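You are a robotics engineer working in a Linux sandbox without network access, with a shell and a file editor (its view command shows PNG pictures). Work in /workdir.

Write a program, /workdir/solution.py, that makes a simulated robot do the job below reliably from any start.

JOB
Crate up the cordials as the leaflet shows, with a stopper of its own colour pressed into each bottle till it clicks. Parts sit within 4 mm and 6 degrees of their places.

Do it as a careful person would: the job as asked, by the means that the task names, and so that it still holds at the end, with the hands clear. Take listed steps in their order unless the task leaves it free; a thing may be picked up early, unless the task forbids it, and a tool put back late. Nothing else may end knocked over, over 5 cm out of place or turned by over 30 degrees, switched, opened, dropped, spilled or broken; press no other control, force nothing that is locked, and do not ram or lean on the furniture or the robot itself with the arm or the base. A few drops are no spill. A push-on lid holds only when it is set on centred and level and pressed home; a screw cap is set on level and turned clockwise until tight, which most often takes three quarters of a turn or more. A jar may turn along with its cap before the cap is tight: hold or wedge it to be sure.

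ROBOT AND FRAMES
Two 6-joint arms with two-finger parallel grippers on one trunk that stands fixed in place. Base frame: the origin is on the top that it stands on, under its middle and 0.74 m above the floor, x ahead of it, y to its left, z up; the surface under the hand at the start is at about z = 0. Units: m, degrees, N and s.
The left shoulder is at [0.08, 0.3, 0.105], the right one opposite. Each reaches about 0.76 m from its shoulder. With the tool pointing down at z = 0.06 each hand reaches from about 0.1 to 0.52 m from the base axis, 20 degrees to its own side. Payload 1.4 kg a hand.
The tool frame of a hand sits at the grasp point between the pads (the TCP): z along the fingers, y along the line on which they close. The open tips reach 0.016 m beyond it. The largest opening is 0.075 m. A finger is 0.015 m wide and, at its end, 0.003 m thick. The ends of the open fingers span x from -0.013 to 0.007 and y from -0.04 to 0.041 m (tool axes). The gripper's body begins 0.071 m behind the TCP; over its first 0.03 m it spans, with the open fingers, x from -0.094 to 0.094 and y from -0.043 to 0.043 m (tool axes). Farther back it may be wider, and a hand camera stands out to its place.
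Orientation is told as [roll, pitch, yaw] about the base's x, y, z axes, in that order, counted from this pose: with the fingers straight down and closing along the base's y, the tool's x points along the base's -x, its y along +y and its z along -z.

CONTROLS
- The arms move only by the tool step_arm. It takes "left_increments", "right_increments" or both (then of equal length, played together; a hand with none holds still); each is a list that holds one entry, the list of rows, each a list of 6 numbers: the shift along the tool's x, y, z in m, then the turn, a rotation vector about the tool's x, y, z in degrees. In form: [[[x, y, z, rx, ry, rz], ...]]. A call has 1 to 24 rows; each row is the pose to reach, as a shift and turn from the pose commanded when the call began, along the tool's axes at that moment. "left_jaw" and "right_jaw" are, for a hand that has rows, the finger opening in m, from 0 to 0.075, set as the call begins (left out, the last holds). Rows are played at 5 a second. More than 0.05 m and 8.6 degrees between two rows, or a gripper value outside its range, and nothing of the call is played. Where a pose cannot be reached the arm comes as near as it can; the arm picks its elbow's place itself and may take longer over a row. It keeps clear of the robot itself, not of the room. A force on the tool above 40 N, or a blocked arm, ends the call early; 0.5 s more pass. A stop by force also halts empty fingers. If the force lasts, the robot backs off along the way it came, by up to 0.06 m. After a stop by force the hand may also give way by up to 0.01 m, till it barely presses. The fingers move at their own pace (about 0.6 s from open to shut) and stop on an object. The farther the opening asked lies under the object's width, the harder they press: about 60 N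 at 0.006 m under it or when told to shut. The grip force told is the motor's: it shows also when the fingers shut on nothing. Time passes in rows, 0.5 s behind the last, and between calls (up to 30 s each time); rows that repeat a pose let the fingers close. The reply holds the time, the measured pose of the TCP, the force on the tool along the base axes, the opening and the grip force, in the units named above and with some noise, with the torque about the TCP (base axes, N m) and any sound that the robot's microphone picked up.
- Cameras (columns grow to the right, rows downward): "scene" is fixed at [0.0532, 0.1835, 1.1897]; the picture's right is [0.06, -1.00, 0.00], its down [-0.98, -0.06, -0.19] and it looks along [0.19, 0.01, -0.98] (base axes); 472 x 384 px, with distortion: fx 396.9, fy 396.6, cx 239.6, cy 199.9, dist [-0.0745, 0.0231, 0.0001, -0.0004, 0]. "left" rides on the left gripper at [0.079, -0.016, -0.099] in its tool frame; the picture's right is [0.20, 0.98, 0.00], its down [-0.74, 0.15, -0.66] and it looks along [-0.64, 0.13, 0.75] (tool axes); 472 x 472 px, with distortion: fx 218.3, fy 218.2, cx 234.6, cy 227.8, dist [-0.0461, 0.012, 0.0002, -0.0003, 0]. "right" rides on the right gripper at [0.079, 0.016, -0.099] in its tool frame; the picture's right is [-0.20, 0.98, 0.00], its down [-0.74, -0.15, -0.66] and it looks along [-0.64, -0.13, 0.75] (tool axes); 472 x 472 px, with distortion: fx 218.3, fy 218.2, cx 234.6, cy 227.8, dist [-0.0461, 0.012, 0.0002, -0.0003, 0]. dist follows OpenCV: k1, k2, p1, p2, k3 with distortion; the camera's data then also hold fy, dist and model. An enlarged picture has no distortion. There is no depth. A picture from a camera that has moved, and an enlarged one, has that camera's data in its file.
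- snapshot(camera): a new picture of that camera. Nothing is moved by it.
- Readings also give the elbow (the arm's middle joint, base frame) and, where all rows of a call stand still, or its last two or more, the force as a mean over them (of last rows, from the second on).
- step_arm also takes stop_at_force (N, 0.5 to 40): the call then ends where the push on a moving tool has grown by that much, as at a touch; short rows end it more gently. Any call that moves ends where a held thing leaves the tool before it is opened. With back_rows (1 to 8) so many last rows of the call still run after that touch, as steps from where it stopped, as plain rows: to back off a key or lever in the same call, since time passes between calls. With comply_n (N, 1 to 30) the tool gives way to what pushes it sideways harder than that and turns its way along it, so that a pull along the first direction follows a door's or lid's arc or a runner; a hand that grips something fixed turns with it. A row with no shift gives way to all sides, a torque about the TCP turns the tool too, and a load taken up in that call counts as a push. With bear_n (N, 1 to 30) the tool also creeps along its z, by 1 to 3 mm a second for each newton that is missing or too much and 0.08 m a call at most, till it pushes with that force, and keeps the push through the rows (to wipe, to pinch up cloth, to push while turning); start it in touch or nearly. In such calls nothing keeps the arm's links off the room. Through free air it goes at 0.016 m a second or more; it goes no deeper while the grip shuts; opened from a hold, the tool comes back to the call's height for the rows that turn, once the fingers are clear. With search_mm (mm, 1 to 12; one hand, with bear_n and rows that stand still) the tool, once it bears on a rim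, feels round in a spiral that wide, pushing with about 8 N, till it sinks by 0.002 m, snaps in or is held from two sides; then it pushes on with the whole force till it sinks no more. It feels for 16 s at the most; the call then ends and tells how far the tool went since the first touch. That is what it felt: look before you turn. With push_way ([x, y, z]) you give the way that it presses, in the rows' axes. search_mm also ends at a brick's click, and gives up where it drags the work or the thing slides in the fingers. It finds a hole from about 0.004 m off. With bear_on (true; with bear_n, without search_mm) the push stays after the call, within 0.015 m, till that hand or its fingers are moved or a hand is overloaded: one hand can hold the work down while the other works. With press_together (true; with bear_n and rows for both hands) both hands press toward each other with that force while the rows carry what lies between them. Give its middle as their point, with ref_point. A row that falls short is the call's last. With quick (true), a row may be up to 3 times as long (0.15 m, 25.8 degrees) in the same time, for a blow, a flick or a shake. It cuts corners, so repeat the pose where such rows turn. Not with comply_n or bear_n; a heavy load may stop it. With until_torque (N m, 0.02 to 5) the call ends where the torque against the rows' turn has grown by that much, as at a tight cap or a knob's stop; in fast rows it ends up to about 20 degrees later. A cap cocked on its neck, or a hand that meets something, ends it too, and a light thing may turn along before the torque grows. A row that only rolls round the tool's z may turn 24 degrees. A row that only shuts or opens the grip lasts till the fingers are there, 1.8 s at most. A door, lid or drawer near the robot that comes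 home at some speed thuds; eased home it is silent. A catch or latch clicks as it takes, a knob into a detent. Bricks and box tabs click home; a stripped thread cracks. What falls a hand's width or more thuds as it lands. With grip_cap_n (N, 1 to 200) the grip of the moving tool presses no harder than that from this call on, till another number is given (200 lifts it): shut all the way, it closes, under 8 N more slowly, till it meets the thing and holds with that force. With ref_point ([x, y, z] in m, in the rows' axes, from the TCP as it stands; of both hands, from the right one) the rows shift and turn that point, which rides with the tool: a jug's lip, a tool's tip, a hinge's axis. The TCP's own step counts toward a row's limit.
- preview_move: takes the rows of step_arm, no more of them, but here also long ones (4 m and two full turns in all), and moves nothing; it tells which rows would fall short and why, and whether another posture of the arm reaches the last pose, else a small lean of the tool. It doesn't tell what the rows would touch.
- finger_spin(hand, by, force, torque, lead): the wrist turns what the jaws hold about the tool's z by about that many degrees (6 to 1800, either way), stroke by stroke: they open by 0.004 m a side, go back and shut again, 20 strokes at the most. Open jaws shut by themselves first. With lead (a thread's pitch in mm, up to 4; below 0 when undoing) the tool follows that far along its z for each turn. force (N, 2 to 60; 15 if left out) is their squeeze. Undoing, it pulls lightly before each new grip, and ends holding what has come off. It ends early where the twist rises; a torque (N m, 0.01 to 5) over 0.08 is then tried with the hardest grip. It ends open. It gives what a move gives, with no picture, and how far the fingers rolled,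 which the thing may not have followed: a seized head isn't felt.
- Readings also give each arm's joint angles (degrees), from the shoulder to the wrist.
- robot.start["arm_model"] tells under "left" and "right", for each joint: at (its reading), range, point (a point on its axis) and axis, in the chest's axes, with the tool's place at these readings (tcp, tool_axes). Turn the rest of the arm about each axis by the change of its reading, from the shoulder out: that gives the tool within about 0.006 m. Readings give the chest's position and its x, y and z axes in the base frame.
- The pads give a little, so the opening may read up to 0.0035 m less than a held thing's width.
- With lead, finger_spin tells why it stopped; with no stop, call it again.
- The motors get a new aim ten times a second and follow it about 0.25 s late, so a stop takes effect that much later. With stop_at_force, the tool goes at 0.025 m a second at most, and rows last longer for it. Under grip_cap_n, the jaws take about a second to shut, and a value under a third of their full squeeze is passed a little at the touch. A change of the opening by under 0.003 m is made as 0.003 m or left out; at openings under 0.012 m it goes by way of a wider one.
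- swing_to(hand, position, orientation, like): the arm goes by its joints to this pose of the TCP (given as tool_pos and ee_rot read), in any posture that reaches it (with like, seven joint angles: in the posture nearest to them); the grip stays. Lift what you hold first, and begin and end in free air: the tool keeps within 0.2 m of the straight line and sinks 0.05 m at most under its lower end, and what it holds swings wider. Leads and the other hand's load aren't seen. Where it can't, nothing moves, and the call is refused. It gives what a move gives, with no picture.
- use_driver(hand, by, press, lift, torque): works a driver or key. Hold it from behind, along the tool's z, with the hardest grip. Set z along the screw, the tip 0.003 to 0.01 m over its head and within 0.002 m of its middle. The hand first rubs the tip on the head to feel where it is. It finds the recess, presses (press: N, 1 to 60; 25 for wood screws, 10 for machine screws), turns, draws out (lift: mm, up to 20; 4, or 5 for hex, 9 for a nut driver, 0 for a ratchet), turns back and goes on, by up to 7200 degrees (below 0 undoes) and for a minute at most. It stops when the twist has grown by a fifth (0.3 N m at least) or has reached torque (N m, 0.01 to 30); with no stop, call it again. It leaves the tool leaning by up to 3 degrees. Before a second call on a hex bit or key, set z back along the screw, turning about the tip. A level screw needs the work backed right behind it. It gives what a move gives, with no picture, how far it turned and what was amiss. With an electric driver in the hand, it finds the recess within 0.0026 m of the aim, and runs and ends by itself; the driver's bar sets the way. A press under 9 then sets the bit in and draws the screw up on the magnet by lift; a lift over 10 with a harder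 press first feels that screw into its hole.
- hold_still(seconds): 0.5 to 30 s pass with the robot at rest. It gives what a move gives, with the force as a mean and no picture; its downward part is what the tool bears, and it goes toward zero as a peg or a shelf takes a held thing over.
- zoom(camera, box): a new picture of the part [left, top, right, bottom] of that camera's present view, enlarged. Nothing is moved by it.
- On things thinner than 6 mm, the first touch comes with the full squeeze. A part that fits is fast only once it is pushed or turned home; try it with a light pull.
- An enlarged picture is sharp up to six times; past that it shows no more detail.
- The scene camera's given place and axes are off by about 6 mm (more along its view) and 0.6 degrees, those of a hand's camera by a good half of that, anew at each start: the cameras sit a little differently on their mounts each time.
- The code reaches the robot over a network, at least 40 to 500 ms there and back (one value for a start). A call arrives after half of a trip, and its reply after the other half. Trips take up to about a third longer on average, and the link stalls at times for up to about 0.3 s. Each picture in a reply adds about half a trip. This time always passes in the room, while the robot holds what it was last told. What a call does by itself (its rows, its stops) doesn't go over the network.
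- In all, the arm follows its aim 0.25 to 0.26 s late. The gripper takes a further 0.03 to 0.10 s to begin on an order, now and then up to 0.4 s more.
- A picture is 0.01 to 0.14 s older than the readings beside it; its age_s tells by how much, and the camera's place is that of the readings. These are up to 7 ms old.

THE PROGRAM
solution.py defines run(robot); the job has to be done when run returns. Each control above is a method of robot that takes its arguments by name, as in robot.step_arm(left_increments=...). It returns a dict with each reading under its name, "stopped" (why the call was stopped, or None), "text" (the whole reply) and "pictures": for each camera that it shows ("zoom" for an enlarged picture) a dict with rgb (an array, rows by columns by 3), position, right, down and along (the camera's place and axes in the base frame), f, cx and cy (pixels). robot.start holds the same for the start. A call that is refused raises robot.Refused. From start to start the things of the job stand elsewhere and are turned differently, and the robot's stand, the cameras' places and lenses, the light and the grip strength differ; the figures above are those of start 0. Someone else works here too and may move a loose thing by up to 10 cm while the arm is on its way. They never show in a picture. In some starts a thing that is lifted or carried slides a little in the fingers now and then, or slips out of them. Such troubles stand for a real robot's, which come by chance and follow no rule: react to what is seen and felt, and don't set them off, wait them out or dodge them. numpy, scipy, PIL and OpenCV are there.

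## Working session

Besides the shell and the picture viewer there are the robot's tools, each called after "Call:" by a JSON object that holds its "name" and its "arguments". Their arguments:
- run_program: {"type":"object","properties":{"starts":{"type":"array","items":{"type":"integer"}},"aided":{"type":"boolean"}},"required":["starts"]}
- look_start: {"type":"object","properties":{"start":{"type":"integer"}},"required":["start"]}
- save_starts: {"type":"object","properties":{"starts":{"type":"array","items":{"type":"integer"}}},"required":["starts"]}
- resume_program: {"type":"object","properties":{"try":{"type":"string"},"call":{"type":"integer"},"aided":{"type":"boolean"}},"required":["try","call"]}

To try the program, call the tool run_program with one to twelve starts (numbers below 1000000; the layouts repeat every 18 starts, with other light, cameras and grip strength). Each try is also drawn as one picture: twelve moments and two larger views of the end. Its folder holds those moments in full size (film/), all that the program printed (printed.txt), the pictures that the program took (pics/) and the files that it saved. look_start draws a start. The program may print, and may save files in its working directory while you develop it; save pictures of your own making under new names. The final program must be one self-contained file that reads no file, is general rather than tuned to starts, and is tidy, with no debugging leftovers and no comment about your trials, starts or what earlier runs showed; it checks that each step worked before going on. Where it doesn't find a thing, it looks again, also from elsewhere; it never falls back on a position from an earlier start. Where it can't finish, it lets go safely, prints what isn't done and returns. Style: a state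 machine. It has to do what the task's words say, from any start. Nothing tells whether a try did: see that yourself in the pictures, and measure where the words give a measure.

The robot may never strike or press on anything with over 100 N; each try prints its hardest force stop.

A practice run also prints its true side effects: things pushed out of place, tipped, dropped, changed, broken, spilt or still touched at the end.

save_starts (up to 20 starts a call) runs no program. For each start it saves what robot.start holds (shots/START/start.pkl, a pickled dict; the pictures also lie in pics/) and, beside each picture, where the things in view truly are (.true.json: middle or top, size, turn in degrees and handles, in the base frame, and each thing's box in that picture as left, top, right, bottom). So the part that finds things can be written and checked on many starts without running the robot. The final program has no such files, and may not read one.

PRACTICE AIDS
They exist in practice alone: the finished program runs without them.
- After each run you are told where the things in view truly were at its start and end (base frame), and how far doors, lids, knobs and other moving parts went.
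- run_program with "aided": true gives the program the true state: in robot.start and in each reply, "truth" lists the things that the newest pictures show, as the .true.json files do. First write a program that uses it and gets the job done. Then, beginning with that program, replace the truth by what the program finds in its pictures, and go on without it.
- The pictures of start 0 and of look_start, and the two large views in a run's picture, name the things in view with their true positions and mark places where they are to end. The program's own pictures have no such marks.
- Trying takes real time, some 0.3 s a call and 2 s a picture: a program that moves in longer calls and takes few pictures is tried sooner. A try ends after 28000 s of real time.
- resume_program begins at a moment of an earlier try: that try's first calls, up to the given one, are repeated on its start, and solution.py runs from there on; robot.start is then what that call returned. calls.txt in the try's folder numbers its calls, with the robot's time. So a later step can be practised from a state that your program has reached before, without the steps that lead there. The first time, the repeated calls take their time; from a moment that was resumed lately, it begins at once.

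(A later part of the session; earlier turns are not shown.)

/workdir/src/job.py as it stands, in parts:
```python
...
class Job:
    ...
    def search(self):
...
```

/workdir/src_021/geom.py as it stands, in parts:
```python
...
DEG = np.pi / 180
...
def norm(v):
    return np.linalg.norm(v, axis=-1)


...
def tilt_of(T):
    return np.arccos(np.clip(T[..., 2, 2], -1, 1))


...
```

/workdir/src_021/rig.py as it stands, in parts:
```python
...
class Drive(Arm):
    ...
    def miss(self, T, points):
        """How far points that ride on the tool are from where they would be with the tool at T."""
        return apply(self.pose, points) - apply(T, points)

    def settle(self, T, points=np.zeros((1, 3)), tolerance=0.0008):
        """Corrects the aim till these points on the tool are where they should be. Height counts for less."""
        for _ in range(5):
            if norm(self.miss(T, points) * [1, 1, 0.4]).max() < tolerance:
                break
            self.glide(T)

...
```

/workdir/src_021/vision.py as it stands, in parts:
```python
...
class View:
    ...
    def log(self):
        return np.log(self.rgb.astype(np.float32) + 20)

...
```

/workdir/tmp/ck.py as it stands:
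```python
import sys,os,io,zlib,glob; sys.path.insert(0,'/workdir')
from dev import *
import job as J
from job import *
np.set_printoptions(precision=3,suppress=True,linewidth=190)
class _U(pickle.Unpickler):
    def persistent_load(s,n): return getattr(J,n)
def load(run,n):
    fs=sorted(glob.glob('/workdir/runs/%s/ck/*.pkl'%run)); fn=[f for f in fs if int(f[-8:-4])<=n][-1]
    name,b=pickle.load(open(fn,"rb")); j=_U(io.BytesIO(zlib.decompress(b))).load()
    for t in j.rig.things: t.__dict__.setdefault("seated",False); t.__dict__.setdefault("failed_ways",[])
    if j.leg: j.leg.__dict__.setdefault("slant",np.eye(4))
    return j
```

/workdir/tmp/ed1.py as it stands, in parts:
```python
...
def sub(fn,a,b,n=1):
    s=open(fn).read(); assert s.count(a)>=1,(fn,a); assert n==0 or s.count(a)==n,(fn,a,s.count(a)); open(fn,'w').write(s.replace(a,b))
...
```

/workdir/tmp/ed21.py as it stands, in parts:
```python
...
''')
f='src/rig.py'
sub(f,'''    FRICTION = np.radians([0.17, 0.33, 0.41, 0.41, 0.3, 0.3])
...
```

```bash
cd /workdir; cat > tmp/t35.py <<'EOF'
from ck import *
j=load('021_start71',686)
import glob
print(sorted(glob.glob('runs/021_start71/ck/*'))[-14:])
j=load('021_start71',687)
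for s in j.survey.stoppers: print(s.name,s.found,s.bearer and s.bearer.name,s.middle*1e3,tilt_of(s.pose)/DEG)
EOF
./py tmp/t35.py; grep -n "apple stopper\|yellow stopper" runs/021_start71/log.txt | cut -c1-160 | head -40
```

```text
['runs/021_start71/ck/0243.pkl', 'runs/021_start71/ck/0292.pkl', 'runs/021_start71/ck/0333.pkl', 'runs/021_start71/ck/0383.pkl', 'runs/021_start71/ck/0428.pkl', 'runs/021_start71/ck/0477.pkl', 'runs/021_start71/ck/0523.pkl', 'runs/021_start71/ck/0571.pkl', 'runs/021_start71/ck/0609.pkl', 'runs/021_start71/ck/0647.pkl', 'runs/021_start71/ck/0687.pkl', 'runs/021_start71/ck/0728.pkl', 'runs/021_start71/ck/0767.pkl', 'runs/021_start71/ck/0805.pkl']
plum stopper True plum bottle [ 504.604 -153.828  172.857] 0.17213449347772028
plum stopper True plum bottle [ 563.941 -271.099  173.138] 0.17213449349889356
apple stopper False None [160.309 -48.124  14.968] 176.4990251313354
apple stopper False None [197.981  21.401  15.013] 177.91169178059857
rhubarb stopper True rhubarb bottle [ 599.224 -223.892  173.193] 0.1721344935391228
rhubarb stopper True rhubarb bottle [ 468.324 -199.9    172.797] 0.17213449352853616
18:  16   28s   FOUND apple stopper scene [190.   25.3  14.5] err[-12.   -0.7   1.5] tilt 0.0/64
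19:  16   28s   FOUND apple stopper scene [151.2 -38.7  14.5] err[-5.8  4.3 -0.5] tilt 0.0/0
40:  54  134s   BETTER apple stopper [  5.3   0.7  29.2   1.4 179.6  -1. ] err[-1.3 -2.1 -0.5] tilt 0.0/0
45:  56  134s   BETTER apple stopper [   3.8    3.1   29.    -1.4 -179.9    0.8] err[-6.6 -5.8  1.5] tilt 0.0/64
70:  61  134s   THING apple stopper [160.7 -45.6  15.2] err[ 3.7 -2.6  0.2] tilt 177.6/0 
71:  61  134s   THING apple stopper [199.5  23.   14.6] err[-2.5 -3.   1.6] tilt 177.9/64 
781: 687 1580s   LOST apple stopper [160.3 -48.1  15. ]
782: 687 1580s   LOST apple stopper [198.   21.4  15. ]
783: 687 1580s TROUBLE no way to bring a apple stopper to its place
787: 700 1628s   FOUND apple stopper scene [193.6  14.7  14.5] err[ -8.4 -11.3   1.5] tilt 0.0/64
788: 700 1628s   FOUND apple stopper scene [152.9 -48.5  14.5] err[-4.1 -5.5 -0.5] tilt 0.0/0
791: 702 1628s   BETTER apple stopper [  19.3    4.7    6.7   91.     8.  -145.5] err[-9.1 -9.5  1.5] tilt 0.0/64
801: 728 1697s APPROACH apple stopper [153.8 -49.1  14.5] right lean 44 [ 0.   0.  27.5] price 1.2 to [ 549.4 -188.5  158.5]
849: 767 1797s APPROACH apple stopper [199.7  17.9  12.7] right lean 44 [ 0.   0.  27.5] price 3.4 to [ 513.2 -237.8  158.5]
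```

```bash
cd /workdir; cat > tmp/ed34.py <<'EOF'
from ed1 import sub
sub('src/rig.py','''        """Corrects the aim till these points on the tool are where they should be. Height counts for less."""
        for _ in range(5):
            if norm(self.miss(T, points) * [1, 1, 0.4]).max() < tolerance:
''','''        """Corrects the aim till these points on the tool are about where they should be. Height counts for less."""
        for leeway in (1, 1, 1, 1.3, 1.7, 2.2, 3):
            if norm(self.miss(T, points) * [1, 1, 0.4]).max() < tolerance * leeway:
''')
EOF
./py tmp/ed34.py; for f in runs/*/log.txt; do grep -B7 "left the tool\|slipped out" $f | grep "APPROACH\|LIFT\|CARRY\|ALIGN\|LOWER\|PRESS\|left the tool\|slipped" | cut -c1-5,12-110 | sed 's/  */ /g' | sed "s|^|${f:5:11} |"; done | head -70; ls runs | cut -c1-3 | uniq -c | tr '\n' ' '
```

```text
019_start36  429 LIFT
019_start36  430 STOPPED stopped in row 9 (left hand): the held thing left the tool; the commanded pose is now the m
019_start53  246 LIFT
019_start53  247 STOPPED stopped in row 13 (right hand): the held thing left the tool; the commanded pose is now the
021_start59  483 LIFT
021_start59  484 STOPPED stopped in row 9 (right hand): the held thing left the tool; the commanded pose is now the 
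021_start61  457 LIFT
021_start61  458 STOPPED stopped in row 11 (left hand): the held thing left the tool; the commanded pose is now the 
      1 002       1 003       3 004       1 005       1 006       2 007       9 008       9 009       2 010       1 011       1 012       1 013       1 014       1 015      12 016       6 017       1 018      11 019       1 020      12 021 
```

```bash
cd /workdir; cat > tmp/t36.py <<'EOF'
import glob,re,collections
cnt=collections.Counter()
for fn in sorted(glob.glob('runs/01[6-9]_*/log.txt')+glob.glob('runs/02*/log.txt')):
    st=None; what=None; first=None
    for l in open(fn):
        w=l[11:].split()
        if not w: continue
        if w[0] in 'APPROACH REACH GRASP LIFT CARRY ALIGN LOWER PRESS RELEASE VERIFY RECOVER CHOOSE SEARCH DRAW'.split():
            st=w[0]
            if st=='APPROACH': what=re.search(r'APPROACH (.*?) \[',l).group(1); lean=re.search(r'lean (\S+)',l).group(1)
            if st=='GRASP': cnt[what.split()[-1]]+=1
        if st in('LIFT','CARRY','ALIGN','LOWER') and ('BETTER' in l or 'STOPPED' in l or 'NEG '+what in l):
            if 'NEG' in l and 'scene' in l: continue
            print(fn[5:16],st,what,'lean',lean,'|',re.sub(' +',' ',l[:5]+l[11:120]).strip())
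print(cnt)
EOF
./py tmp/t36.py | cut -c1-170 | grep -v "021_start55.*NEG"
```

```text
017_start20 ALIGN short divider lean 60 | 223 BETTER short divider [-2.6 -0.1 0.8 0.2 1.3 0.1] err[-9.9 13.5 -0. ] tilt 1.9/0
017_start20 ALIGN apple stopper lean 28 | 698 BETTER apple stopper [-1.1 0.1 0.7 -0.3 0.6 0.1] err[-9.2 15. -0.4] tilt 0.7/2
017_start21 ALIGN short divider lean 28 | 145 BETTER short divider [ 0.9 1.1 -0.3 -0. 0. 1.1] err[ -3.7 -11. 0.5] tilt 1.9/2
017_start21 ALIGN plum bottle lean 80 | 348 BETTER crate [ 0.5 0.8 0. 0.1 -0.1 0.6] err[ 2.2 -11.9 -0.3] tilt 0.2/0
017_start21 ALIGN plum stopper lean 28 | 680 NEG plum stopper right seen 0.49 match -0.22 n58 s0.45 err[ 4.1 -14.3 -0.1] tilt 1.4/1
017_start24 ALIGN long divider lean 28 | 81 BETTER long divider [ 7.4 -1.4 -5.7 -0.9 -5.3 -0.4] err[-2.4 18.6 9. ] tilt 0.2/8
017_start24 ALIGN long divider lean 28 | 86 BETTER long divider [ 1.2 1. -3.9 1. -2.3 0.5] err[-2.2 14.2 3.9] tilt 0.3/3
017_start29 ALIGN rhubarb stopper lean 28 | 715 BETTER rhubarb bottle [-0.8 0.2 0.4 0.3 0.3 0. ] err[ 4. -14.2 -1. ] tilt 0.4/0
017_start29 ALIGN rhubarb stopper lean 28 | 781 BETTER rhubarb bottle [-0.4 0.2 -0.4 0. 0.3 0. ] err[ 3.8 -13.1 0.9] tilt 0.6/0
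019_start36 LIFT apple bottle lean 36 | 430 STOPPED stopped in row 9 (left hand): the held thing left the tool; the commanded pose is now the measured on
019_start37 LIFT short divider lean 36 | 207 BETTER short divider [ 3.7 2.7 -6.9 -0.2 0.4 2. ] err[-11.1 7.6 1.6] tilt 0.9/0
019_start37 ALIGN short divider lean 36 | 214 BETTER short divider [ 0.8 0. 5.4 0.3 -1.5 -0. ] err[-2.8 6.2 -5.2] tilt 1.9/3
019_start37 ALIGN short divider lean 28 | 267 BETTER short divider [-0.5 0.2 -0.7 0.1 0.9 0.1] err[-3.2 6.8 0.8] tilt 3.0/2
019_start37 ALIGN plum stopper lean 52 | 751 BETTER plum bottle [-1.5 -1.2 5.4 -0.4 1. -0. ] err[-0.3 6.3 -6.4] tilt 2.1/1
019_start41 ALIGN plum stopper lean 28 | 857 BETTER plum bottle [ 4. -4.5 -0.3 -1.8 -1.2 0. ] err[-16.3 12.1 -0.2] tilt 0.8/0
019_start43 ALIGN rhubarb stopper lean 90 | 804 NEG rhubarb stopper left seen 1.00 match -1.00 n74 s0.62 err[-20. -13.1 1.8] tilt 2.7/4
019_start43 ALIGN rhubarb stopper lean 90 | 810 NEG rhubarb stopper left seen 0.95 match -1.00 n63 s0.60 err[-20. -12.9 1.1] tilt 1.6/2
019_start43 ALIGN rhubarb stopper lean 90 | 815 NEG rhubarb stopper left seen 1.00 match -1.00 n65 s0.58 err[-19.9 -12.9 1.2] tilt 0.6/1
019_start44 ALIGN rhubarb stopper lean 44 | 538 BETTER rhubarb bottle [-0.2 0. -0.2 0.2 0.1 -0. ] err[ 1.9 -13.4 -1. ] tilt 0.5/0
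019_start44 LIFT apple stopper lean 36 | 633 BETTER apple stopper [ 2.5 -0. -1.9 -0. 3.2 -0. ] err[ 1.7 -9.8 0.6] tilt 3.7/0
019_start45 ALIGN long divider lean -25 | 173 BETTER long divider [-1.4 0.4 -5.3 -0.6 0.4 0.4] err[-2.2 -4.2 4.1] tilt 1.3/5
019_start45 ALIGN apple stopper lean 28 | 733 BETTER apple stopper [-1.7 -0.2 0.9 0.1 1.4 -0.2] err[-0.3 -5.5 -0.6] tilt 0.3/1
019_start45 ALIGN plum stopper lean 28 | 832 BETTER plum bottle [ 5. 3.5 0.1 1.2 -1.8 -0.1] err[-2.2 -5.2 -1.1] tilt 0.3/0
019_start49 ALIGN apple stopper lean 28 | 786 BETTER apple bottle [ 2. -3.3 -3. -1.8 -1.8 -0.1] err[-10.3 -2.3 1. ] tilt 2.8/0
019_start49 ALIGN plum stopper lean 36 | 836 BETTER plum bottle [-1.3 2.1 0.4 0.8 0.5 0.1] err[-13.1 -2.9 -0.5] tilt 0.4/0
019_start50 ALIGN short divider lean 28 | 139 BETTER short divider [ 3. 0.2 -0.2 0.1 -0.2 -0. ] err[ 3.2 -2.1 -0.1] tilt 1.5/2
019_start50 CARRY apple bottle lean 80 | 440 STOPPED stopped in row 24 (left hand): the arm was blocked; the commanded pose is now the measured one
019_start50 ALIGN plum stopper lean 36 | 804 BETTER plum stopper [-1.9 0.2 0.6 -0.2 0.6 0.2] err[ 6.6 -4.1 -0.9] tilt 0.1/2
019_start50 ALIGN apple stopper lean 36 | 849 NEG apple stopper right seen 0.53 match 0.03 n51 s0.14 err[ 6.2 -6.1 -0.1] tilt 0.6/2
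019_start52 LIFT short divider lean 44 | 171 BETTER short divider [ 0.3 1.1 -0.4 0.2 -1.6 1.2] err[ -9.3 -15.5 -2. ] tilt 1.4/0
019_start52 ALIGN short divider lean 36 | 237 BETTER short divider [-0.1 0.1 4. -0.1 -2.1 -0.1] err[ -7.1 -15.5 -3.8] tilt 0.3/2
019_start52 ALIGN plum bottle lean 28 | 289 BETTER plum bottle [ 0.9 -0.1 -2.4 0. 0.4 -0.1] err[-11.3 -16.5 1.4] tilt 0.2/1
019_start52 ALIGN rhubarb stopper lean 28 | 705 BETTER rhubarb stopper [-1.9 -0.1 1.3 -1.4 1. 0.5] err[ -7.2 -14.3 -0.3] tilt 1.4/2
019_start52 ALIGN apple stopper lean 28 | 755 BETTER apple bottle [ 0.9 -3. -0.1 -0.8 0. 0.1] err[-10. -15.2 0.8] tilt 0.5/0
019_start52 ALIGN plum stopper lean 28 | 799 BETTER plum stopper [-3. 0.1 1.9 -0.9 1.2 0.2] err[ -8.6 -13.3 -1.4] tilt 0.9/3
019_start53 LIFT rhubarb bottle lean 52 | 247 STOPPED stopped in row 13 (right hand): the held thing left the tool; the commanded pose is now the measured
019_start57 ALIGN apple stopper lean 90 | 714 NEG apple stopper left seen 1.00 match -1.00 n76 s0.58 err[ 5.1 16.4 1.5] tilt 2.5/3
019_start57 ALIGN apple stopper lean 90 | 718 NEG apple stopper left seen 1.00 match -1.00 n64 s0.56 err[ 6.4 16.6 0.9] tilt 2.1/2
021_start58 LIFT plum bottle lean 36 | 283 NEG plum bottle right seen 0.71 match 0.15 n78 s0.17 err[ 0.6 -10.8 17.6] tilt 0.3/2
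021_start58 LIFT plum bottle lean 36 | 285 BETTER plum bottle [-25.9 3. -8.2 1.1 15.5 -0.3] err[ 0.7 -6.1 16.8] tilt 3.6/2
021_start58 ALIGN plum bottle lean 36 | 294 BETTER plum bottle [ 42.9 -13.4 -11.2 -4. -16.3 -1.4] err[-13.7 -2.9 4.5] tilt 0.3/20
021_start58 LIFT plum bottle lean 36 | 296 BETTER plum bottle [-3.7 -0.4 9.7 -0.4 -2.7 1. ] err[ 6.3 0.2 -9.2] tilt 18.2/21
021_start58 ALIGN plum stopper lean 36 | 587 BETTER plum bottle [ 3.3 -0.4 0. -0. 0. -0. ] err[-4.9 -6.5 -0.7] tilt 0.1/0
021_start58 LIFT apple stopper lean -55 | 810 BETTER apple stopper [ -4.7 -2.3 -13.5 -1.1 -5. 0.5] err[-2.1 -3.8 1. ] tilt 88.9/90
021_start58 ALIGN apple stopper lean -55 | 817 BETTER apple stopper [ 5.7 1.7 13.4 1.5 6. -0.5] err[ 6.3 -7.8 -15.6] tilt 0.4/4
021_start58 ALIGN plum stopper lean 28 | 857 BETTER plum bottle [-0.2 -0.7 -0.4 -0. 0. 0. ] err[-1.4 -4.4 -0.8] tilt 0.1/0
021_start59 LIFT plum bottle lean 52 | 484 STOPPED stopped in row 9 (right hand): the held thing left the tool; the commanded pose is now the measured o
021_start59 ALIGN rhubarb stopper lean 36 | 727 BETTER rhubarb stopper [-1.1 -0. 0.4 -0.4 1.8 0.2] err[-3.3 1.1 -0.7] tilt 1.1/2
021_start59 ALIGN rhubarb stopper lean 36 | 732 BETTER rhubarb bottle [-0.6 0.2 -0.1 -0. 0.1 -0. ] err[-4.1 0.8 -0.8] tilt 0.1/0
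021_start59 ALIGN plum stopper lean 28 | 851 BETTER plum bottle [-1.6 1.5 -0.5 -0. -0. -0.1] err[-3. -2.4 -0.7] tilt 0.1/0
021_start61 LIFT apple bottle lean 36 | 458 STOPPED stopped in row 11 (left hand): the held thing left the tool; the commanded pose is now the measured o
021_start61 ALIGN plum stopper lean 28 | 792 BETTER crate [-0.4 -0.7 -0. -0.1 0.1 0.1] err[ 8.5 0.3 -0.3] tilt 0.1/0
021_start62 ALIGN plum stopper lean 28 | 699 BETTER plum bottle [-2.2 -0. 0. 0.1 0.1 0.2] err[-1.6 -8. -1. ] tilt 0.1/0
021_start64 LIFT rhubarb bottle lean 80 | 488 STOPPED stopped in row 13 (left hand): the arm was blocked; the commanded pose is now the measured one
021_start64 CARRY rhubarb bottle lean 80 | 493 STOPPED stopped in row 24 (left hand): the arm was blocked; the commanded pose is now the measured one
021_start66 LIFT short divider lean 28 | 196 BETTER rhubarb stopper [ 16. -13.1 14.9 -108. 32.7 108.2] err[ 6.5 -2.1 -0.4] tilt 0.0/0
021_start66 ALIGN rhubarb stopper lean 28 | 675 BETTER rhubarb stopper [-2.1 0.2 1. -0.3 1.1 0.2] err[ 9.5 -2.7 -1.1] tilt 0.7/2
021_start66 ALIGN plum stopper lean 102 | 963 BETTER crate [-0.4 -1. 0.1 -0.1 0. -0.9] err[ 6.4 -2.4 -0.2] tilt 0.1/0
021_start68 ALIGN plum stopper lean 90 | 638 BETTER plum stopper [-1.1 0.1 -0.8 -0. -1.5 0.1] err[17.7 10.3 4. ] tilt 0.8/2
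021_start68 ALIGN plum stopper lean 90 | 646 BETTER plum stopper [-1.5 0.1 -1.1 -0.9 -1. 0.5] err[18. 10.5 1.8] tilt 0.1/4
021_start69 ALIGN apple stopper lean 28 | 673 BETTER apple stopper [ 0. -0.1 0.1 -0.7 -2.4 0.2] err[-7.6 -3.2 -0.7] tilt 0.0/1
021_start71 ALIGN apple stopper lean 44 | 750 BETTER apple bottle [ 0.9 1.6 -0.3 -0. -0. 0. ] err[-1. -9.2 -0.5] tilt 0.2/0
021_start71 ALIGN apple stopper lean 44 | 792 BETTER apple bottle [-0.4 1.7 -0.3 0. -0. -0. ] err[ 1.2 -8.9 -0.5] tilt 0.2/0
Counter({'bottle': 174, 'stopper': 158, 'divider': 85, 'crate': 15})
```

```bash
cd /workdir; cat src/geom.py; sed -n 1,110p src/shapes.py; sed -n 152,282p src/shapes.py
```

```text
from copy import copy
from functools import cached_property

import cv2
import numpy as np
from scipy import ndimage
from scipy.spatial import ConvexHull

# ---------------------------------------------------------------- geometry

UP = np.array([0.0, 0.0, 1.0])
DEG = np.pi / 180
TOOL_DOWN = np.diag([-1.0, 1.0, -1.0])


def norm(v):
    return np.linalg.norm(v, axis=-1)


def unit(v):
    v = np.asarray(v, float)
    return v / np.maximum(norm(v)[..., None], 1e-12)


def wrap(angle, period=2 * np.pi):
    return (angle + period / 2) % period - period / 2


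def skew(v):
    return np.array([[0, -v[2], v[1]], [v[2], 0, -v[0]], [-v[1], v[0], 0.0]])


def rot(v):
    """Rotation matrix of a rotation vector."""
    return cv2.Rodrigues(np.array(v, float))[0]


def rotvec(R):
    v = np.array([R[2, 1] - R[1, 2], R[0, 2] - R[2, 0], R[1, 0] - R[0, 1]]) / 2
    s, c = norm(v), (np.trace(R) - 1) / 2
    if c < -0.99:
        return cv2.Rodrigues(np.ascontiguousarray(R))[0].ravel()
    return v if s < 1e-9 else v * np.arctan2(s, c) / s


def pose(p=(0, 0, 0), R=np.eye(3)):
    """Homogeneous matrix; p and R may be stacks."""
    p, R = np.asarray(p, float), np.asarray(R, float)
    T = np.zeros(np.broadcast_shapes(p.shape[:-1], R.shape[:-2]) + (4, 4))
    T[..., :3, :3], T[..., :3, 3], T[..., 3, 3] = R, p, 1
    return T


def turn(axis, angle):
    """Pose (or stack of poses) turned about the axis with that number."""
    angle = np.asarray(angle, float)
    i, j = (axis + 1) % 3, (axis + 2) % 3
    T = np.zeros(angle.shape + (4, 4))
    T[..., axis, axis] = T[..., 3, 3] = 1
    T[..., i, i] = T[..., j, j] = np.cos(angle)
    T[..., j, i] = np.sin(angle)
    T[..., i, j] = -T[..., j, i]
    return T


def flat_pose(x, y, yaw=0.0, z=0.0):
    return pose(np.stack(np.broadcast_arrays(x, y, z), -1)) @ turn(2, yaw)


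def lifted(T, height):
    return pose(np.multiply.outer(height, UP)) @ T


def inv(T):
    Rt = np.swapaxes(T[..., :3, :3], -1, -2)
    return pose(-(Rt @ T[..., :3, 3:])[..., 0], Rt)


def apply(T, X):
    """Moves the points X by one pose, or by each of a stack of poses."""
    if T.ndim == 2:
        return np.asarray(X, float) @ T[:3, :3].T + T[:3, 3]
    return np.asarray(X, float) @ np.swapaxes(T[..., :3, :3], -1, -2) + T[..., None, :3, 3]


def twist(x):
    """Pose of a small motion (shift, rotation vector)."""
    return pose(x[:3], rot(x[3:]))


def untwist(T):
    return np.r_[T[:3, 3], rotvec(T[:3, :3])]


def adjoint(T):
    """Carries a small motion from the frame T into the frame that T is given in."""
    A = np.zeros((6, 6))
    A[:3, :3] = A[3:, 3:] = T[:3, :3]
    A[:3, 3:] = skew(T[:3, 3]) @ T[:3, :3]
    return A


def orthonormal(R):
    u, _, vt = np.linalg.svd(R)
    return u @ vt


def yaw_of(T):
    return np.arctan2(T[1, 0], T[0, 0])


def tilt_of(T):
    return np.arccos(np.clip(T[..., 2, 2], -1, 1))


def from_rpy(rpy):
    r, p, y = np.radians(rpy)
    return (turn(2, y) @ turn(1, p) @ turn(0, r))[:3, :3] @ TOOL_DOWN


def to_rpy(R):
    M = R @ TOOL_DOWN
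    angles = np.arctan2(M[2, 1], M[2, 2]), -np.arcsin(np.clip(M[2, 0], -1, 1)), np.arctan2(M[1, 0], M[0, 0])
    return [float(a / DEG) for a in angles]


def tool_pose(p, heading, lean):
    """Tool at p, its fingers leaning from straight down toward a heading and closing level."""
    return pose(p) @ turn(2, heading) @ turn(1, -np.asarray(lean)) @ pose(R=TOOL_DOWN)


def spread(shift, angle):
    """Six standard deviations from one (or three) for the shift and one (or three) for the turn."""
    return np.r_[np.ones(3) * shift, np.ones(3) * angle]
from kin import *

# ---------------------------------------------------------------- shapes
# An edge is an array of samples. Each holds a point, the tangent, a direction across the edge, and the way
# that the colour (log RGB) changes in that direction; a change of zero stands for any.

ANY = np.zeros(3)
LIGHTER, WHITER = unit([1, 1, 1.2]), unit([0.3, 0.5, 1])
HUES = {"plum": unit([0.1, -1, 0.6]), "apple": unit([0.2, 0.55, -1]), "rhubarb": unit([0.7, -1, 0.3])}


class Solid:
    """The convex hull of some corners."""

    def __init__(self, corners):
        planes = np.unique(ConvexHull(corners).equations.round(6), axis=0)
        self.corners, self.normals, self.offsets = np.array(corners), planes[:, :3], planes[:, 3]

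    def distance(self, X):
        return (self.normals @ X.T + self.offsets[:, None]).max(0)

    def hides(self, eye, X, margin):
        a = (self.normals @ eye + self.offsets - margin)[:, None]
        b = self.normals @ X.T + (self.offsets - margin)[:, None]
        t = a / np.where(np.abs(a - b) < 1e-12, 1e-12, a - b)
        return np.where(a > 0, np.where(b > 0, 2, t), 0).max(0) < np.where((a <= 0) & (b > 0), t, 1).min(0)


def corners(xs, ys, zs):
    return np.array([(x, y, z) for x in xs for y in ys for z in zs], float)


def box(xs, ys, zs):
    return Solid(corners(xs, ys, zs))


def circle(radius, z, angles):
    return np.c_[radius * np.cos(angles), radius * np.sin(angles), np.full(len(angles), z)]


def steps(a, b, step):
    """Points from a to b, both included, no farther apart than the step."""
    a, b = np.asarray(a, float), np.asarray(b, float)
    return np.linspace(a, b, int(np.ceil(np.linalg.norm(b - a) / step - 1e-9)) + 1)


def line_edge(a, b, step, across=ANY, change=ANY):
    a, b = np.asarray(a, float), np.asarray(b, float)
    n = int(np.clip(round(norm(b - a) / step), 1, 60))
    edge = np.empty((n, 12))
    edge[:, :3] = a + ((np.arange(n) + 0.5) / n)[:, None] * (b - a)
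    edge[:, 3:] = np.concatenate([unit(b - a), across, change])
    return edge


def ring_edge(radius, z, angles, across, change):
    out = circle(1, 0, angles)
    return np.c_[circle(radius, z, angles), circle(1, 0, angles + np.pi / 2),
                 out * across[0] + UP * across[1], np.tile(change, (len(angles), 1))]


def frame_edges(x, y, z, step, inward):
    """A level rectangle that is lighter on its inner side (1), its outer side (-1) or either (0)."""
    P = np.array([(-x, -y, z), (x, -y, z), (x, y, z), (-x, y, z)])
    return [line_edge(a, b, step, inward * np.cross(UP, unit(b - a)), LIGHTER * abs(inward))
            for a, b in zip(P, np.roll(P, -1, 0))]


def upright_edges(x, y, bottom, top, eye, step):
    """Those upright corners of a box that are on its outline."""
    return [line_edge((i * x, j * y, bottom), (i * x, j * y, top), step)
            for i in (-1, 1) for j in (-1, 1) if (eye[0] * i > x) != (eye[1] * j > y)]


class Shape:
    """Solids for occlusion and collision, and the edges seen from an eye. The origin is under the middle."""
    solids, rests, height, radius = (), (), 0.0, 0.0

    def marks(self, step):
        """The level edges that it can be found by, wherever it is seen from."""
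        return []

    def edges(self, eye, step):
        return self.marks(step)

    def distance(self, X):
        return np.min([solid.distance(X) for solid in self.solids], 0)

    def hides(self, eye, X, margin):
        return np.any([solid.hides(eye, X, margin) for solid in self.solids], 0)


class Crate(Shape):
    outer, inner, height, floor, radius = (0.0965, 0.065), (0.0865, 0.057), 0.074, 0.008, 0.123
    pitch, row, mass = 0.059, 0.0295, 0.0

    def __init__(self):
        (L, W), (l, w), top = self.outer, self.inner, (0, self.height)
        self.solids = [box((-L, L), (s * w, s * W), top) for s in (-1, 1)]
        self.solids += [box((s * l, s * L), (-W, W), top) for s in (-1, 1)]
        self.balls = np.array([(x, y, z, 0.005) for x in steps(0.005 - L, L - 0.005, 0.02) for y in steps(0.005 - W, W - 0.005, 0.02)
                               for z in (0.005, 0.036, 0.069) if abs(x) > l or abs(y) > w])

    def marks(self, step):
        return frame_edges(*self.outer, self.height, step, 1) + frame_edges(*self.inner, self.height, step, -1)

    def edges(self, eye, step):
        return self.marks(step) + upright_edges(*self.outer, 0.005, self.height, eye, step)


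                if rim_seen or face_seen:
                    change = LIGHTER if face_seen and rim_seen and out[2] > 0.9 else ANY
                    across = out - [0, side, 0] if change is LIGHTER else ANY
                    found.append(line_edge((a[0], side * t, a[1]), (b[0], side * t, b[1]), step, across, change))
        return found


class Block(Shape):
    half, height, radius, pitch, hole = (0.145, 0.02), 0.018, 0.147, 0.048, 0.0098

    def __init__(self):
        L, W = self.half
        self.solids = [box((-L, L), (-W, W), (0, self.height))]

    def marks(self, step):
        hole = ring_edge(self.hole, self.height, np.arange(8) * np.pi / 4, (1, 0), LIGHTER)
        holes = [hole + np.eye(12)[0] * self.pitch * k for k in np.arange(6) - 2.5]
        return frame_edges(*self.half, self.height, step, 1) + holes


class Leaflet(Shape):
    """A board that faces along -x and leans back on a prop."""
    half, height, radius, front, ridge, back = 0.2103, 0.2663, 0.27, -0.0972, 0.0507, 0.0965

    def __init__(self):
        self.solids = [Solid([(x, y, z) for x, z in ((self.front, 0), (self.ridge, self.height), (self.back, 0))
                              for y in (-self.half, self.half)])]

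    def marks(self, step):
        """Its front edge, and spots of paper on its face: these have no tangent."""
        spots = [(self.front + (self.ridge - self.front) * z / self.height, y, z, *np.zeros(9))
                 for z in (0.01, 0.12, 0.24) for y in steps(0.015 - self.half, self.half - 0.015, 0.04)]
        return [self.edges(None, step)[0], np.array(spots)]

    def edges(self, eye, step):
        P = np.array([(self.front, -self.half, 0.0007), (self.front, self.half, 0.0007),
                      (self.ridge, self.half, self.height), (self.ridge, -self.half, self.height)])
        return [line_edge(a, b, step, P.mean(0) - (a + b) / 2, WHITER) for a, b in zip(P, np.roll(P, -1, 0))]


class Turned(Shape):
    """A body of revolution. The profile runs from the bottom up: radius, height, and the paint of the face above."""

    def __init__(self, profile, hulls, hue):
        self.profile, self.paints = np.array([p[:2] for p in profile]), [p[2] for p in profile]
        self.hue, self.height = hue, self.profile[:, 1].max()
        self.radius = np.hypot(self.height / 2, self.profile[:, 0].max())
        around = np.arange(14) * np.pi / 7
        self.solids = [Solid(np.concatenate([circle(r, z, around) for r, z in hull])) for hull in hulls]
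        rise = np.diff(self.profile, axis=0)
        self.normals = unit(np.c_[rise[:, 1], -rise[:, 0]])
        self.patches = np.concatenate([self.band_patches(k) for k, paint in enumerate(self.paints)
                                       if paint in ("colour", "white")])

    def band_patches(self, k):
        """Samples of a painted face: point, normal times area, and 1 where it is white."""
        angles = (np.arange(10) + k / 2) * np.pi / 5
        (r, z), (nr, nz) = self.profile[k:k + 2].mean(0), self.normals[k]
        area = norm(self.profile[k + 1] - self.profile[k]) * r * np.pi / 5
        return np.c_[circle(r, z, angles), circle(nr, nz, angles) * area, np.full(10, self.paints[k] == "white")]

    def contrast(self, paint, beside=None):
        """How the colour changes on to a paint from the one beside it, or from the background."""
        if paint in ("glass", "bore", "plug"):
            return -self.hue if beside == "colour" else ANY
        if paint == "white":
            return unit(0.5 * WHITER - self.hue) if beside == "colour" else WHITER
        if paint == "colour":
            return self.hue if beside in (None, paint) else -self.contrast(beside, paint)
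        return None

    def edges(self, eye, step):
        bearing, away, found = np.arctan2(eye[1], eye[0]), max(np.hypot(eye[0], eye[1]), 1e-6), []
        for k, (nr, nz) in enumerate(self.normals):
            (r0, z0), (r1, z1) = self.profile[k:k + 2]
            change = self.contrast(self.paints[k])
            cosine = (nr * r0 - nz * (eye[2] - z0)) / (nr * away + 1e-12)
            if change is not None and abs(cosine) < 0.97 and z1 - z0 > 0.004:
                for a in bearing + np.arccos(cosine) * np.array([-1, 1]):
                    c, s = np.cos(a), np.sin(a)
                    found.append(line_edge((r0 * c, r0 * s, z0), (r1 * c, r1 * s, z1), step,
                                           (-nr * c, -nr * s, -nz), change))
            if k:
                found += self.ring_edges(k, bearing, away, eye[2], step)
        return found

    def ring_edges(self, k, bearing, away, level, step):
        r, z = self.profile[k]
        n = int(np.clip(2 * np.pi * r / step, 10, 48))
        angles = (np.arange(n) + 0.5) * 2 * np.pi / n
        facing = self.normals[k - 1:k + 1] @ np.array([away * np.cos(angles) - r, np.full(n, level - z)])
        below, above = facing / np.hypot(away, level - z)
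        lower, upper = self.paints[k - 1:k + 1]
        inward = -self.normals[k - 1:k + 1].sum(0)
        rise = np.array([inward[1], -inward[0]])
        both = (below > 0.25) & (above > 0.25) & bool(lower and upper and lower != upper)
        cases = [((below > 0) & (above < 0), inward, self.contrast(lower)),
                 ((above > 0) & (below < 0), inward, self.contrast(upper)),
                 (both, rise, self.contrast(upper, lower) if both.any() else None)]
        return [ring_edge(r, z, bearing + angles[seen], across, change)
                for seen, across, change in cases if change is not None and seen.any()]


class Bottle(Turned):
    mass = 0.38
    rests = (np.eye(4), pose((0, 0, 0.026)) @ turn(1, np.pi / 2) @ pose((0, 0, -0.0825)))

    def __init__(self, flavour):
        profile = [(0, 0, None), (0.026, 0, None), (0.026, 0.025, "colour"), (0.0262, 0.053, "white"),
                   (0.0262, 0.086, "colour"), (0.0261, 0.097, "colour"), (0.0235, 0.111, "colour"),
                   (0.0158, 0.127, None), (0.013, 0.136, "glass"), (0.013, 0.157, None), (0.0142, 0.158, "glass"),
                   (0.0142, 0.164, "glass"), (0.0132, 0.165, "glass"), (0.0095, 0.165, "bore"), (0.0095, 0.163, None)]
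        hulls = [[(0.0262, 0), (0.0262, 0.097), (0.0235, 0.111), (0.012, 0.136)], [(0.014, 0.128), (0.014, 0.165)]]
        super().__init__(profile, hulls, HUES[flavour])
        self.balls = np.r_[[(0, 0, z, 0.027) for z in (0.026, 0.045, 0.064, 0.083, 0.102)],
                           [(0, 0, 0.125, 0.018), (0, 0, 0.15, 0.015)],
                           np.c_[circle(0.02, 0.006, np.arange(10) * np.pi / 5), np.full(10, 0.006)]]


class Stopper(Turned):
    mass, plug = 0.008, 0.015
    rests = (np.eye(4), *(pose((0, 0, z)) @ turn(1, tilt * DEG) @ pose((0, 0, -0.0145))
                          for z, tilt in ((0.015, 90), (0.013, 64), (0.0145, 180))))

    def __init__(self, flavour):
        profile = [(0, 0, "plug"), (0.007, 0, "plug"), (0.0092, 0.0025, "plug"), (0.0092, 0.0146, "colour"),
                   (0.015, 0.0146, "colour"), (0.015, 0.027, "colour"), (0.013, 0.029, "colour"),
                   (0.007, 0.029, "colour"), (0, 0.029, None)]
        hulls = [[(0.007, 0), (0.0092, 0.0025), (0.0092, 0.015)], [(0.015, 0.015), (0.015, 0.027), (0.013, 0.029)]]
        super().__init__(profile, hulls, HUES[flavour])
        self.balls = np.r_[[(0, 0, 0.009, 0.009)], np.c_[circle(0.008, 0.022, np.arange(6) * np.pi / 3), np.full(6, 0.007)]]
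```

```bash
cd /workdir; sed -n 1,60p src/vision.py; sed -n 1,190p src/survey.py
```

```text
from belief import *

# ---------------------------------------------------------------- fitting the belief to a picture


class View:
    """A picture, with the function that gives its camera's pose."""

    def __init__(self, picture, camera):
        self.rgb, self.camera = picture["rgb"], camera
        self.focal = np.array([picture["f"], picture.get("fy", picture["f"])])
        self.centre = np.array([picture["cx"], picture["cy"]])
        self.bulge = picture["dist"][:2] if picture.get("dist") is not None else (0, 0)
        self.size = np.array(self.rgb.shape[1::-1])

    @cached_property
    def log(self):
        return np.log(self.rgb.astype(np.float32) + 20)

    @cached_property
    def black(self):
        """Where the picture shows the robot's own black parts."""
        red, green, blue = np.moveaxis(cv2.blur(self.rgb, (3, 3)), -1, 0)
        return cv2.erode(np.uint8((green < 75) & (green > 0.75 * red) & (blue > 0.9 * red)), np.ones((5, 5)))

    def clear(self, Y, border=0):
        """Which points in the camera's frame are in the picture, and not behind black parts of the robot."""
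        uv = self.project(Y)
        u, v = np.clip(uv + 0.5, 0, self.size - 1).astype(int).T
        return (Y[:, 2] > 0.025) & self.shows(uv, border) & (self.rgb is None or self.black[v, u] == 0)

    def project(self, Y):
        """Pixels of points in the camera's frame."""
        xy = Y[..., :2] / np.maximum(Y[..., 2:], 1e-3)
        r2 = np.minimum((xy ** 2).sum(-1, keepdims=True), 3)
        return xy * (1 + self.bulge[0] * r2 + self.bulge[1] * r2 * r2) * self.focal + self.centre

    def pixels(self, X):
        return self.project(apply(inv(self.camera()[0]), X))

    def rays(self, uv):
        """Directions in the base frame through these pixels."""
        xy = bent = (uv - self.centre) / self.focal
        for _ in range(4):
            r2 = (xy ** 2).sum(-1, keepdims=True)
            xy = bent / (1 + self.bulge[0] * r2 + self.bulge[1] * r2 * r2)
        return np.c_[xy, np.ones(len(xy))] @ self.camera()[0][:3, :3].T

    def shows(self, uv, border=0):
        return ((uv >= border) & (uv <= self.size - 1 - border)).all(-1)


def behind_balls(eye, X, balls):
    """Which points are hidden from the eye by any of the balls (x, y, z, radius)."""
    centres, radii = balls[:, :3] - eye, balls[:, 3]
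    apart = norm(centres) > radii + 0.005
    centres, radii = centres[apart], radii[apart]
    depth = norm(X - eye)
    along = np.clip(unit(X - eye) @ centres.T, 0, depth[:, None])
    gaps = (centres ** 2).sum(1) - 2 * along * (unit(X - eye) @ centres.T) + along ** 2
from rig import *

# ---------------------------------------------------------------- finding things in a view

TABLE = np.array([[0.0, 0.8], [-0.72, 0.72]])
TABLE_POINTS = corners(np.arange(0.06, 0.77, 0.03), np.arange(-0.66, 0.67, 0.03), [0.0])


def stitched(tiles):
    """One view from enlarged parts of the same camera's picture."""
    focal = tiles[0].focal[0]
    low = np.min([-tile.centre * focal / tile.focal for tile in tiles], 0)
    high = np.max([(tile.size - 1 - tile.centre) * focal / tile.focal for tile in tiles], 0)
    width, height = (high - low).astype(int)
    rgb = np.zeros((height, width, 3), np.uint8)
    for tile in tiles:
        scale = focal / tile.focal[0]
        shift = np.c_[scale * np.eye(2), -tile.centre * scale - low]
        cv2.warpAffine(tile.rgb, shift, (width, height), rgb, cv2.INTER_LINEAR, cv2.BORDER_TRANSPARENT)
    return View({"rgb": rgb, "f": focal, "cx": -low[0], "cy": -low[1]}, tiles[0].camera)


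class Cover:
    """The pixels of a view that show neither the robot nor a thing that was struck out."""

    def __init__(self, view, balls):
        self.view, self.back = view, inv(view.camera()[0])
        self.open = view.rgb.any(2).astype(np.uint8)
        Y = apply(self.back, balls[:, :3])
        for uv, y, radius in zip(view.project(Y), Y, balls[:, 3]):
            if y[2] > max(radius, 0.4 * norm(y)):
                size = view.focal[0] * (radius + 0.004) * norm(y) / y[2] ** 2
                cv2.circle(self.open, (int(uv[0]), int(uv[1])), int(size), 0, -1)

    def strike(self, thing, grown=0.004):
        for solid in thing.shape.solids:
            Y = apply(self.back @ thing.pose, solid.corners + grown * unit(solid.corners - solid.corners.mean(0)))
            Y = Y[Y[:, 2] > 0.02]
            if len(Y) > 2:
                uv = np.clip(self.view.project(Y), -5000, 5000).astype(np.int32)
                cv2.fillConvexPoly(self.open, cv2.convexHull(uv), 0)

    def at(self, image, uv):
        u, v = np.moveaxis(np.clip(uv + 0.5, 0, self.view.size - 1).astype(int), -1, 0)
        return image[v, u]

    def sample(self, image, uv):
        """Values of an image at the pixels uv; zero where these are covered or outside."""
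        return self.at(image, uv) * self.at(self.open, uv) * self.view.shows(uv)


class Paints(Cover):
    """Finds bottles and stoppers by their colours, which are told against that of the table's wood."""

    def __init__(self, view, rig):
        super().__init__(view, rig.balls())
        log = cv2.GaussianBlur(np.log(view.rgb.astype(np.float32) + 10), (0, 0), 0.8)
        Y = apply(self.back, TABLE_POINTS)
        uv = view.project(Y[Y[:, 2] > 0.05])
        uv = uv[self.sample(self.open, uv) > 0].astype(int)
        wood = rig.woods[view.camera] = np.r_[rig.woods.get(view.camera, np.zeros((0, 3))), log[uv[:, 1], uv[:, 0]]][:6000]
        red, green, blue = np.moveaxis(log - np.float32(np.median(wood if len(wood) else log[0], 0)), -1, 0)
        yellow = (green - blue) - 1.3 * (red - green)
        reddish = np.minimum(-yellow - 0.42, red - green) + 0.35 * np.maximum(red, 0)
        dark, purple = -0.53 - red + 0.7 * (blue - green), blue - 1.7 * red - 0.6
        white = np.minimum(np.minimum(blue - red - 0.22, red + 0.7), 0.35 - np.abs(yellow))
        tests = {"apple bottle": [yellow - 0.3], "apple stopper": [yellow - 0.3],
                 "plum bottle": [reddish, dark], "plum stopper": [reddish, dark, purple + 0.1],
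                 "rhubarb bottle": [reddish, 0.12 - dark], "white": [white],
                 "rhubarb stopper": [reddish, np.maximum(0.12 - dark, 0), 0.1 - purple]}
        self.maps = {name: np.clip(np.maximum(np.min(values, 0), np.minimum(white, 0)) / 0.1, -1, 1)
                     for name, values in tests.items()}

    def judge(self, thing, poses):
        """For each pose: the area of the thing's paint that the view bears out, and the area that should show."""
        patches, M = thing.shape.patches, self.back @ poses
        Y = apply(M, patches[:, :3])
        normals = patches[:, 3:6] @ np.swapaxes(M[:, :3, :3], 1, 2)
        areas = np.maximum(-(normals * unit(Y)).sum(-1), 0) * (Y[..., 2] > 0.03) + 1e-12
        uv, colour, whole = self.view.project(Y), self.maps[thing.name], areas.sum(1)
        values = np.where(patches[:, 6] > 0, self.sample(self.maps["white"], uv), self.sample(colour, uv))
        middle = np.einsum("np,npi->ni", areas, uv) / whole[:, None]
        scatter = np.einsum("np,npi,npj->nij", areas / whole[:, None], uv - middle[:, None], uv - middle[:, None])
        ring = circle(3.2, 0, np.arange(12) * np.pi / 6)[:, :2]
        halo = middle[:, None] + ring @ np.swapaxes(np.linalg.cholesky(scatter + 0.1 * np.eye(2)), 1, 2)
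        spill = np.maximum(2 * self.sample(colour, halo), self.sample(self.maps["white"], halo) / 2).clip(0).mean(1)
        return (areas * values).sum(1) - spill * whole, whole

    def agreement(self, thing, things, balls):
        """The share of a thing's paint that is in sight, and how far that part matches, from -1 to 1."""
        patches, eye = thing.shape.patches, inv(self.back)[:3, 3]
        X = apply(thing.pose, patches[:, :3])
        normals = patches[:, 3:6] @ thing.pose[:3, :3].T
        areas = np.maximum((normals * unit(eye - X)).sum(1), 0)
        uv = self.view.project(apply(self.back, X))
        others = [other for other in things if other is not thing]
        seen = areas * ~hidden(eye, X, others, balls) * self.view.clear(apply(self.back, X))
        values = np.where(patches[:, 6] > 0, *(self.at(self.maps[paint], uv) for paint in ("white", thing.name)))
        lit = seen * (0.4 + np.maximum(normals[:, 2], 0))
        return seen.sum() / areas.sum(), lit @ values / (lit.sum() + 1e-12)

    def search(self, thing, rest, rng):
        """The best pose for a thing that rests in this way, with the two areas for it."""
        v, u = np.nonzero((self.maps[thing.name] > 0.5) & (self.open > 0))
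        count, lying = 900, rest[2, 2] ** 2 < 0.99
        if len(u) < 12:
            return None
        pick, eye = rng.integers(len(u), size=count), inv(self.back)[:3, 3]
        rays, yaws = self.view.rays(np.c_[u[pick], v[pick]]), rng.uniform(-np.pi, np.pi, count) * lying
        points = apply(rest, rng.choice(thing.shape.patches[thing.shape.patches[:, 6] == 0, :3], count))
        points = (turn(2, yaws)[:, :3, :3] @ points[..., None])[..., 0]
        places = eye + rays * ((points[:, 2] - eye[2]) / np.minimum(rays[:, 2], -1e-3))[:, None] - points
        tries = np.c_[places[:, :2], yaws]
        for size in thing.shape.radius * np.array([0.3, 0.15, 0.08, 0.04, 0]):
            tries = tries[((tries[:, :2] > TABLE[:, 0]) & (tries[:, :2] < TABLE[:, 1])).all(1)]
            if not len(tries):
                return None
            shown, whole = self.judge(thing, flat_pose(*tries.T) @ rest)
            order = np.argsort(-shown)[:25]
            best, areas = tries[order], (shown[order[0]], whole[order[0]])
            noise = rng.normal(size=(200, 3)) * size * [1, 1, 2 * lying / thing.shape.radius]
            tries = np.r_[best, best[(len(best) * rng.random(200) ** 2).astype(int)] + noise]
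        return (flat_pose(*best[0]) @ rest, *areas)


class Marks:
    """Finds a wooden thing or the leaflet by its level edges, on a map of the table for each height."""
    CELL, BINS, BORDER = 0.003, 24, 0.24

    def __init__(self, paints):
        self.paints, self.view, self.levels, self.channels = paints, paints.view, {}, {}
        self.axes = [np.arange(low - self.BORDER + 1.75 * self.CELL, high + self.BORDER + 0.01, 4 * self.CELL)
                     for low, high in TABLE]

    def pixels(self, z):
        """Where each place of a map of half cells lies in the view, and whether it can be seen."""
        Y = apply(self.paints.back, np.stack(np.broadcast_arrays(self.axes[0][:, None], self.axes[1], z), -1))
        uv = np.where(Y[..., 2:] > 0.05, self.view.project(Y), -1e4).astype(np.float32)
        uv = cv2.resize(uv, None, fx=8, fy=8)
        return uv, cv2.erode(cv2.remap(self.paints.open, uv, None, cv2.INTER_NEAREST), np.ones((5, 5)))

    def level(self, z, change):
        if (z, change) not in self.levels:
            uv, seen = self.pixels(z)
            image = cv2.remap(self.view.log @ np.float32(change), uv, None, cv2.INTER_LINEAR)
            image = cv2.GaussianBlur(image, (0, 0), 0.7) - cv2.GaussianBlur(image, (0, 0), 3)
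            self.levels[z, change] = (*np.gradient(image), seen)
        return self.levels[z, change]

    def paper(self, z):
        if z not in self.channels:
            uv, seen = self.pixels(z)
            white = cv2.blur(cv2.remap(self.paints.maps["white"], uv, None, cv2.INTER_NEAREST), (13, 13))
            self.channels[z] = np.where(seen, np.clip(white + 0.7, 0, 1), np.float32(0.3))[::2, ::2].copy()
        return self.channels[z]

    def channel(self, z, change, way):
        """How well each place shows an edge that faces this way."""
        if not any(change):
            return np.maximum(*(self.channel(z, tuple(LIGHTER), (way + k) % self.BINS) for k in (0, self.BINS // 2)))
        if (z, change, way) not in self.channels:
            (gx, gy, seen), angle = self.level(z, change), 2 * np.pi * way / self.BINS
            c, s = np.float32([np.cos(angle), np.sin(angle)])
            slope = np.maximum(gx * c + gy * s - 1.5 * np.abs(gy * c - gx * s), 0)
            merit = np.where(seen, cv2.dilate(slope / (slope + 0.03), np.ones((3, 3))), np.float32(0.2))
            self.channels[z, change, way] = merit[::2, ::2].copy()
        return self.channels[z, change, way]

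    def search(self, marks, count=4):
        """The best few poses for a set of edge samples."""
        found, pad = [], round(self.BORDER / self.CELL)
        rows, columns = ((TABLE[:, 1] - TABLE[:, 0]) / self.CELL).astype(int) - 1
        step = 0.006 / norm(marks[:, :2]).max()
        for yaw in np.arange(-np.pi, np.pi, step):
            T, total = turn(2, yaw), np.zeros((rows, columns), np.float32)
            cells = np.round(apply(T, marks[:, :3])[:, :2] / self.CELL).astype(int) + pad
            across = apply(T, np.where(marks[:, 9:].any(1)[:, None], marks[:, 6:9], np.cross(UP, marks[:, 3:6])))
            ways = np.round(np.arctan2(across[:, 1], across[:, 0]) * self.BINS / 2 / np.pi).astype(int) % self.BINS
            for (i, j), way, mark in zip(cells, ways, marks):
                z = round(mark[2], 3)
                merit = self.channel(z, tuple(mark[9:]), way) if mark[3:6].any() else self.paper(z)
                total += merit[i:i + rows, j:j + columns]
            cell = np.unravel_index(total.argmax(), total.shape)
            found.append((total[cell] / len(marks), flat_pose(*(TABLE[:, 0] + self.CELL * np.array(cell)), yaw)))
        best = []
        for merit, T in sorted(found, key=lambda entry: -entry[0]):
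            if all(np.abs(T - other).max() > 0.2 or norm((T - other)[:3, 3]) > 0.02 for _, other in best):
                best.append((merit, T))
        return best[:count]
```

```bash
cd /workdir; ls shots | tr '\n' ' '; awk 'length>125 {print FILENAME": "FNR": "length}' src/*.py | wc -l; awk 'length>120' src/*.py | wc -l
```

```text
0 1 10 11 12 13 14 15 16 17 2 3 4 5 6 7 8 9 12
28
```

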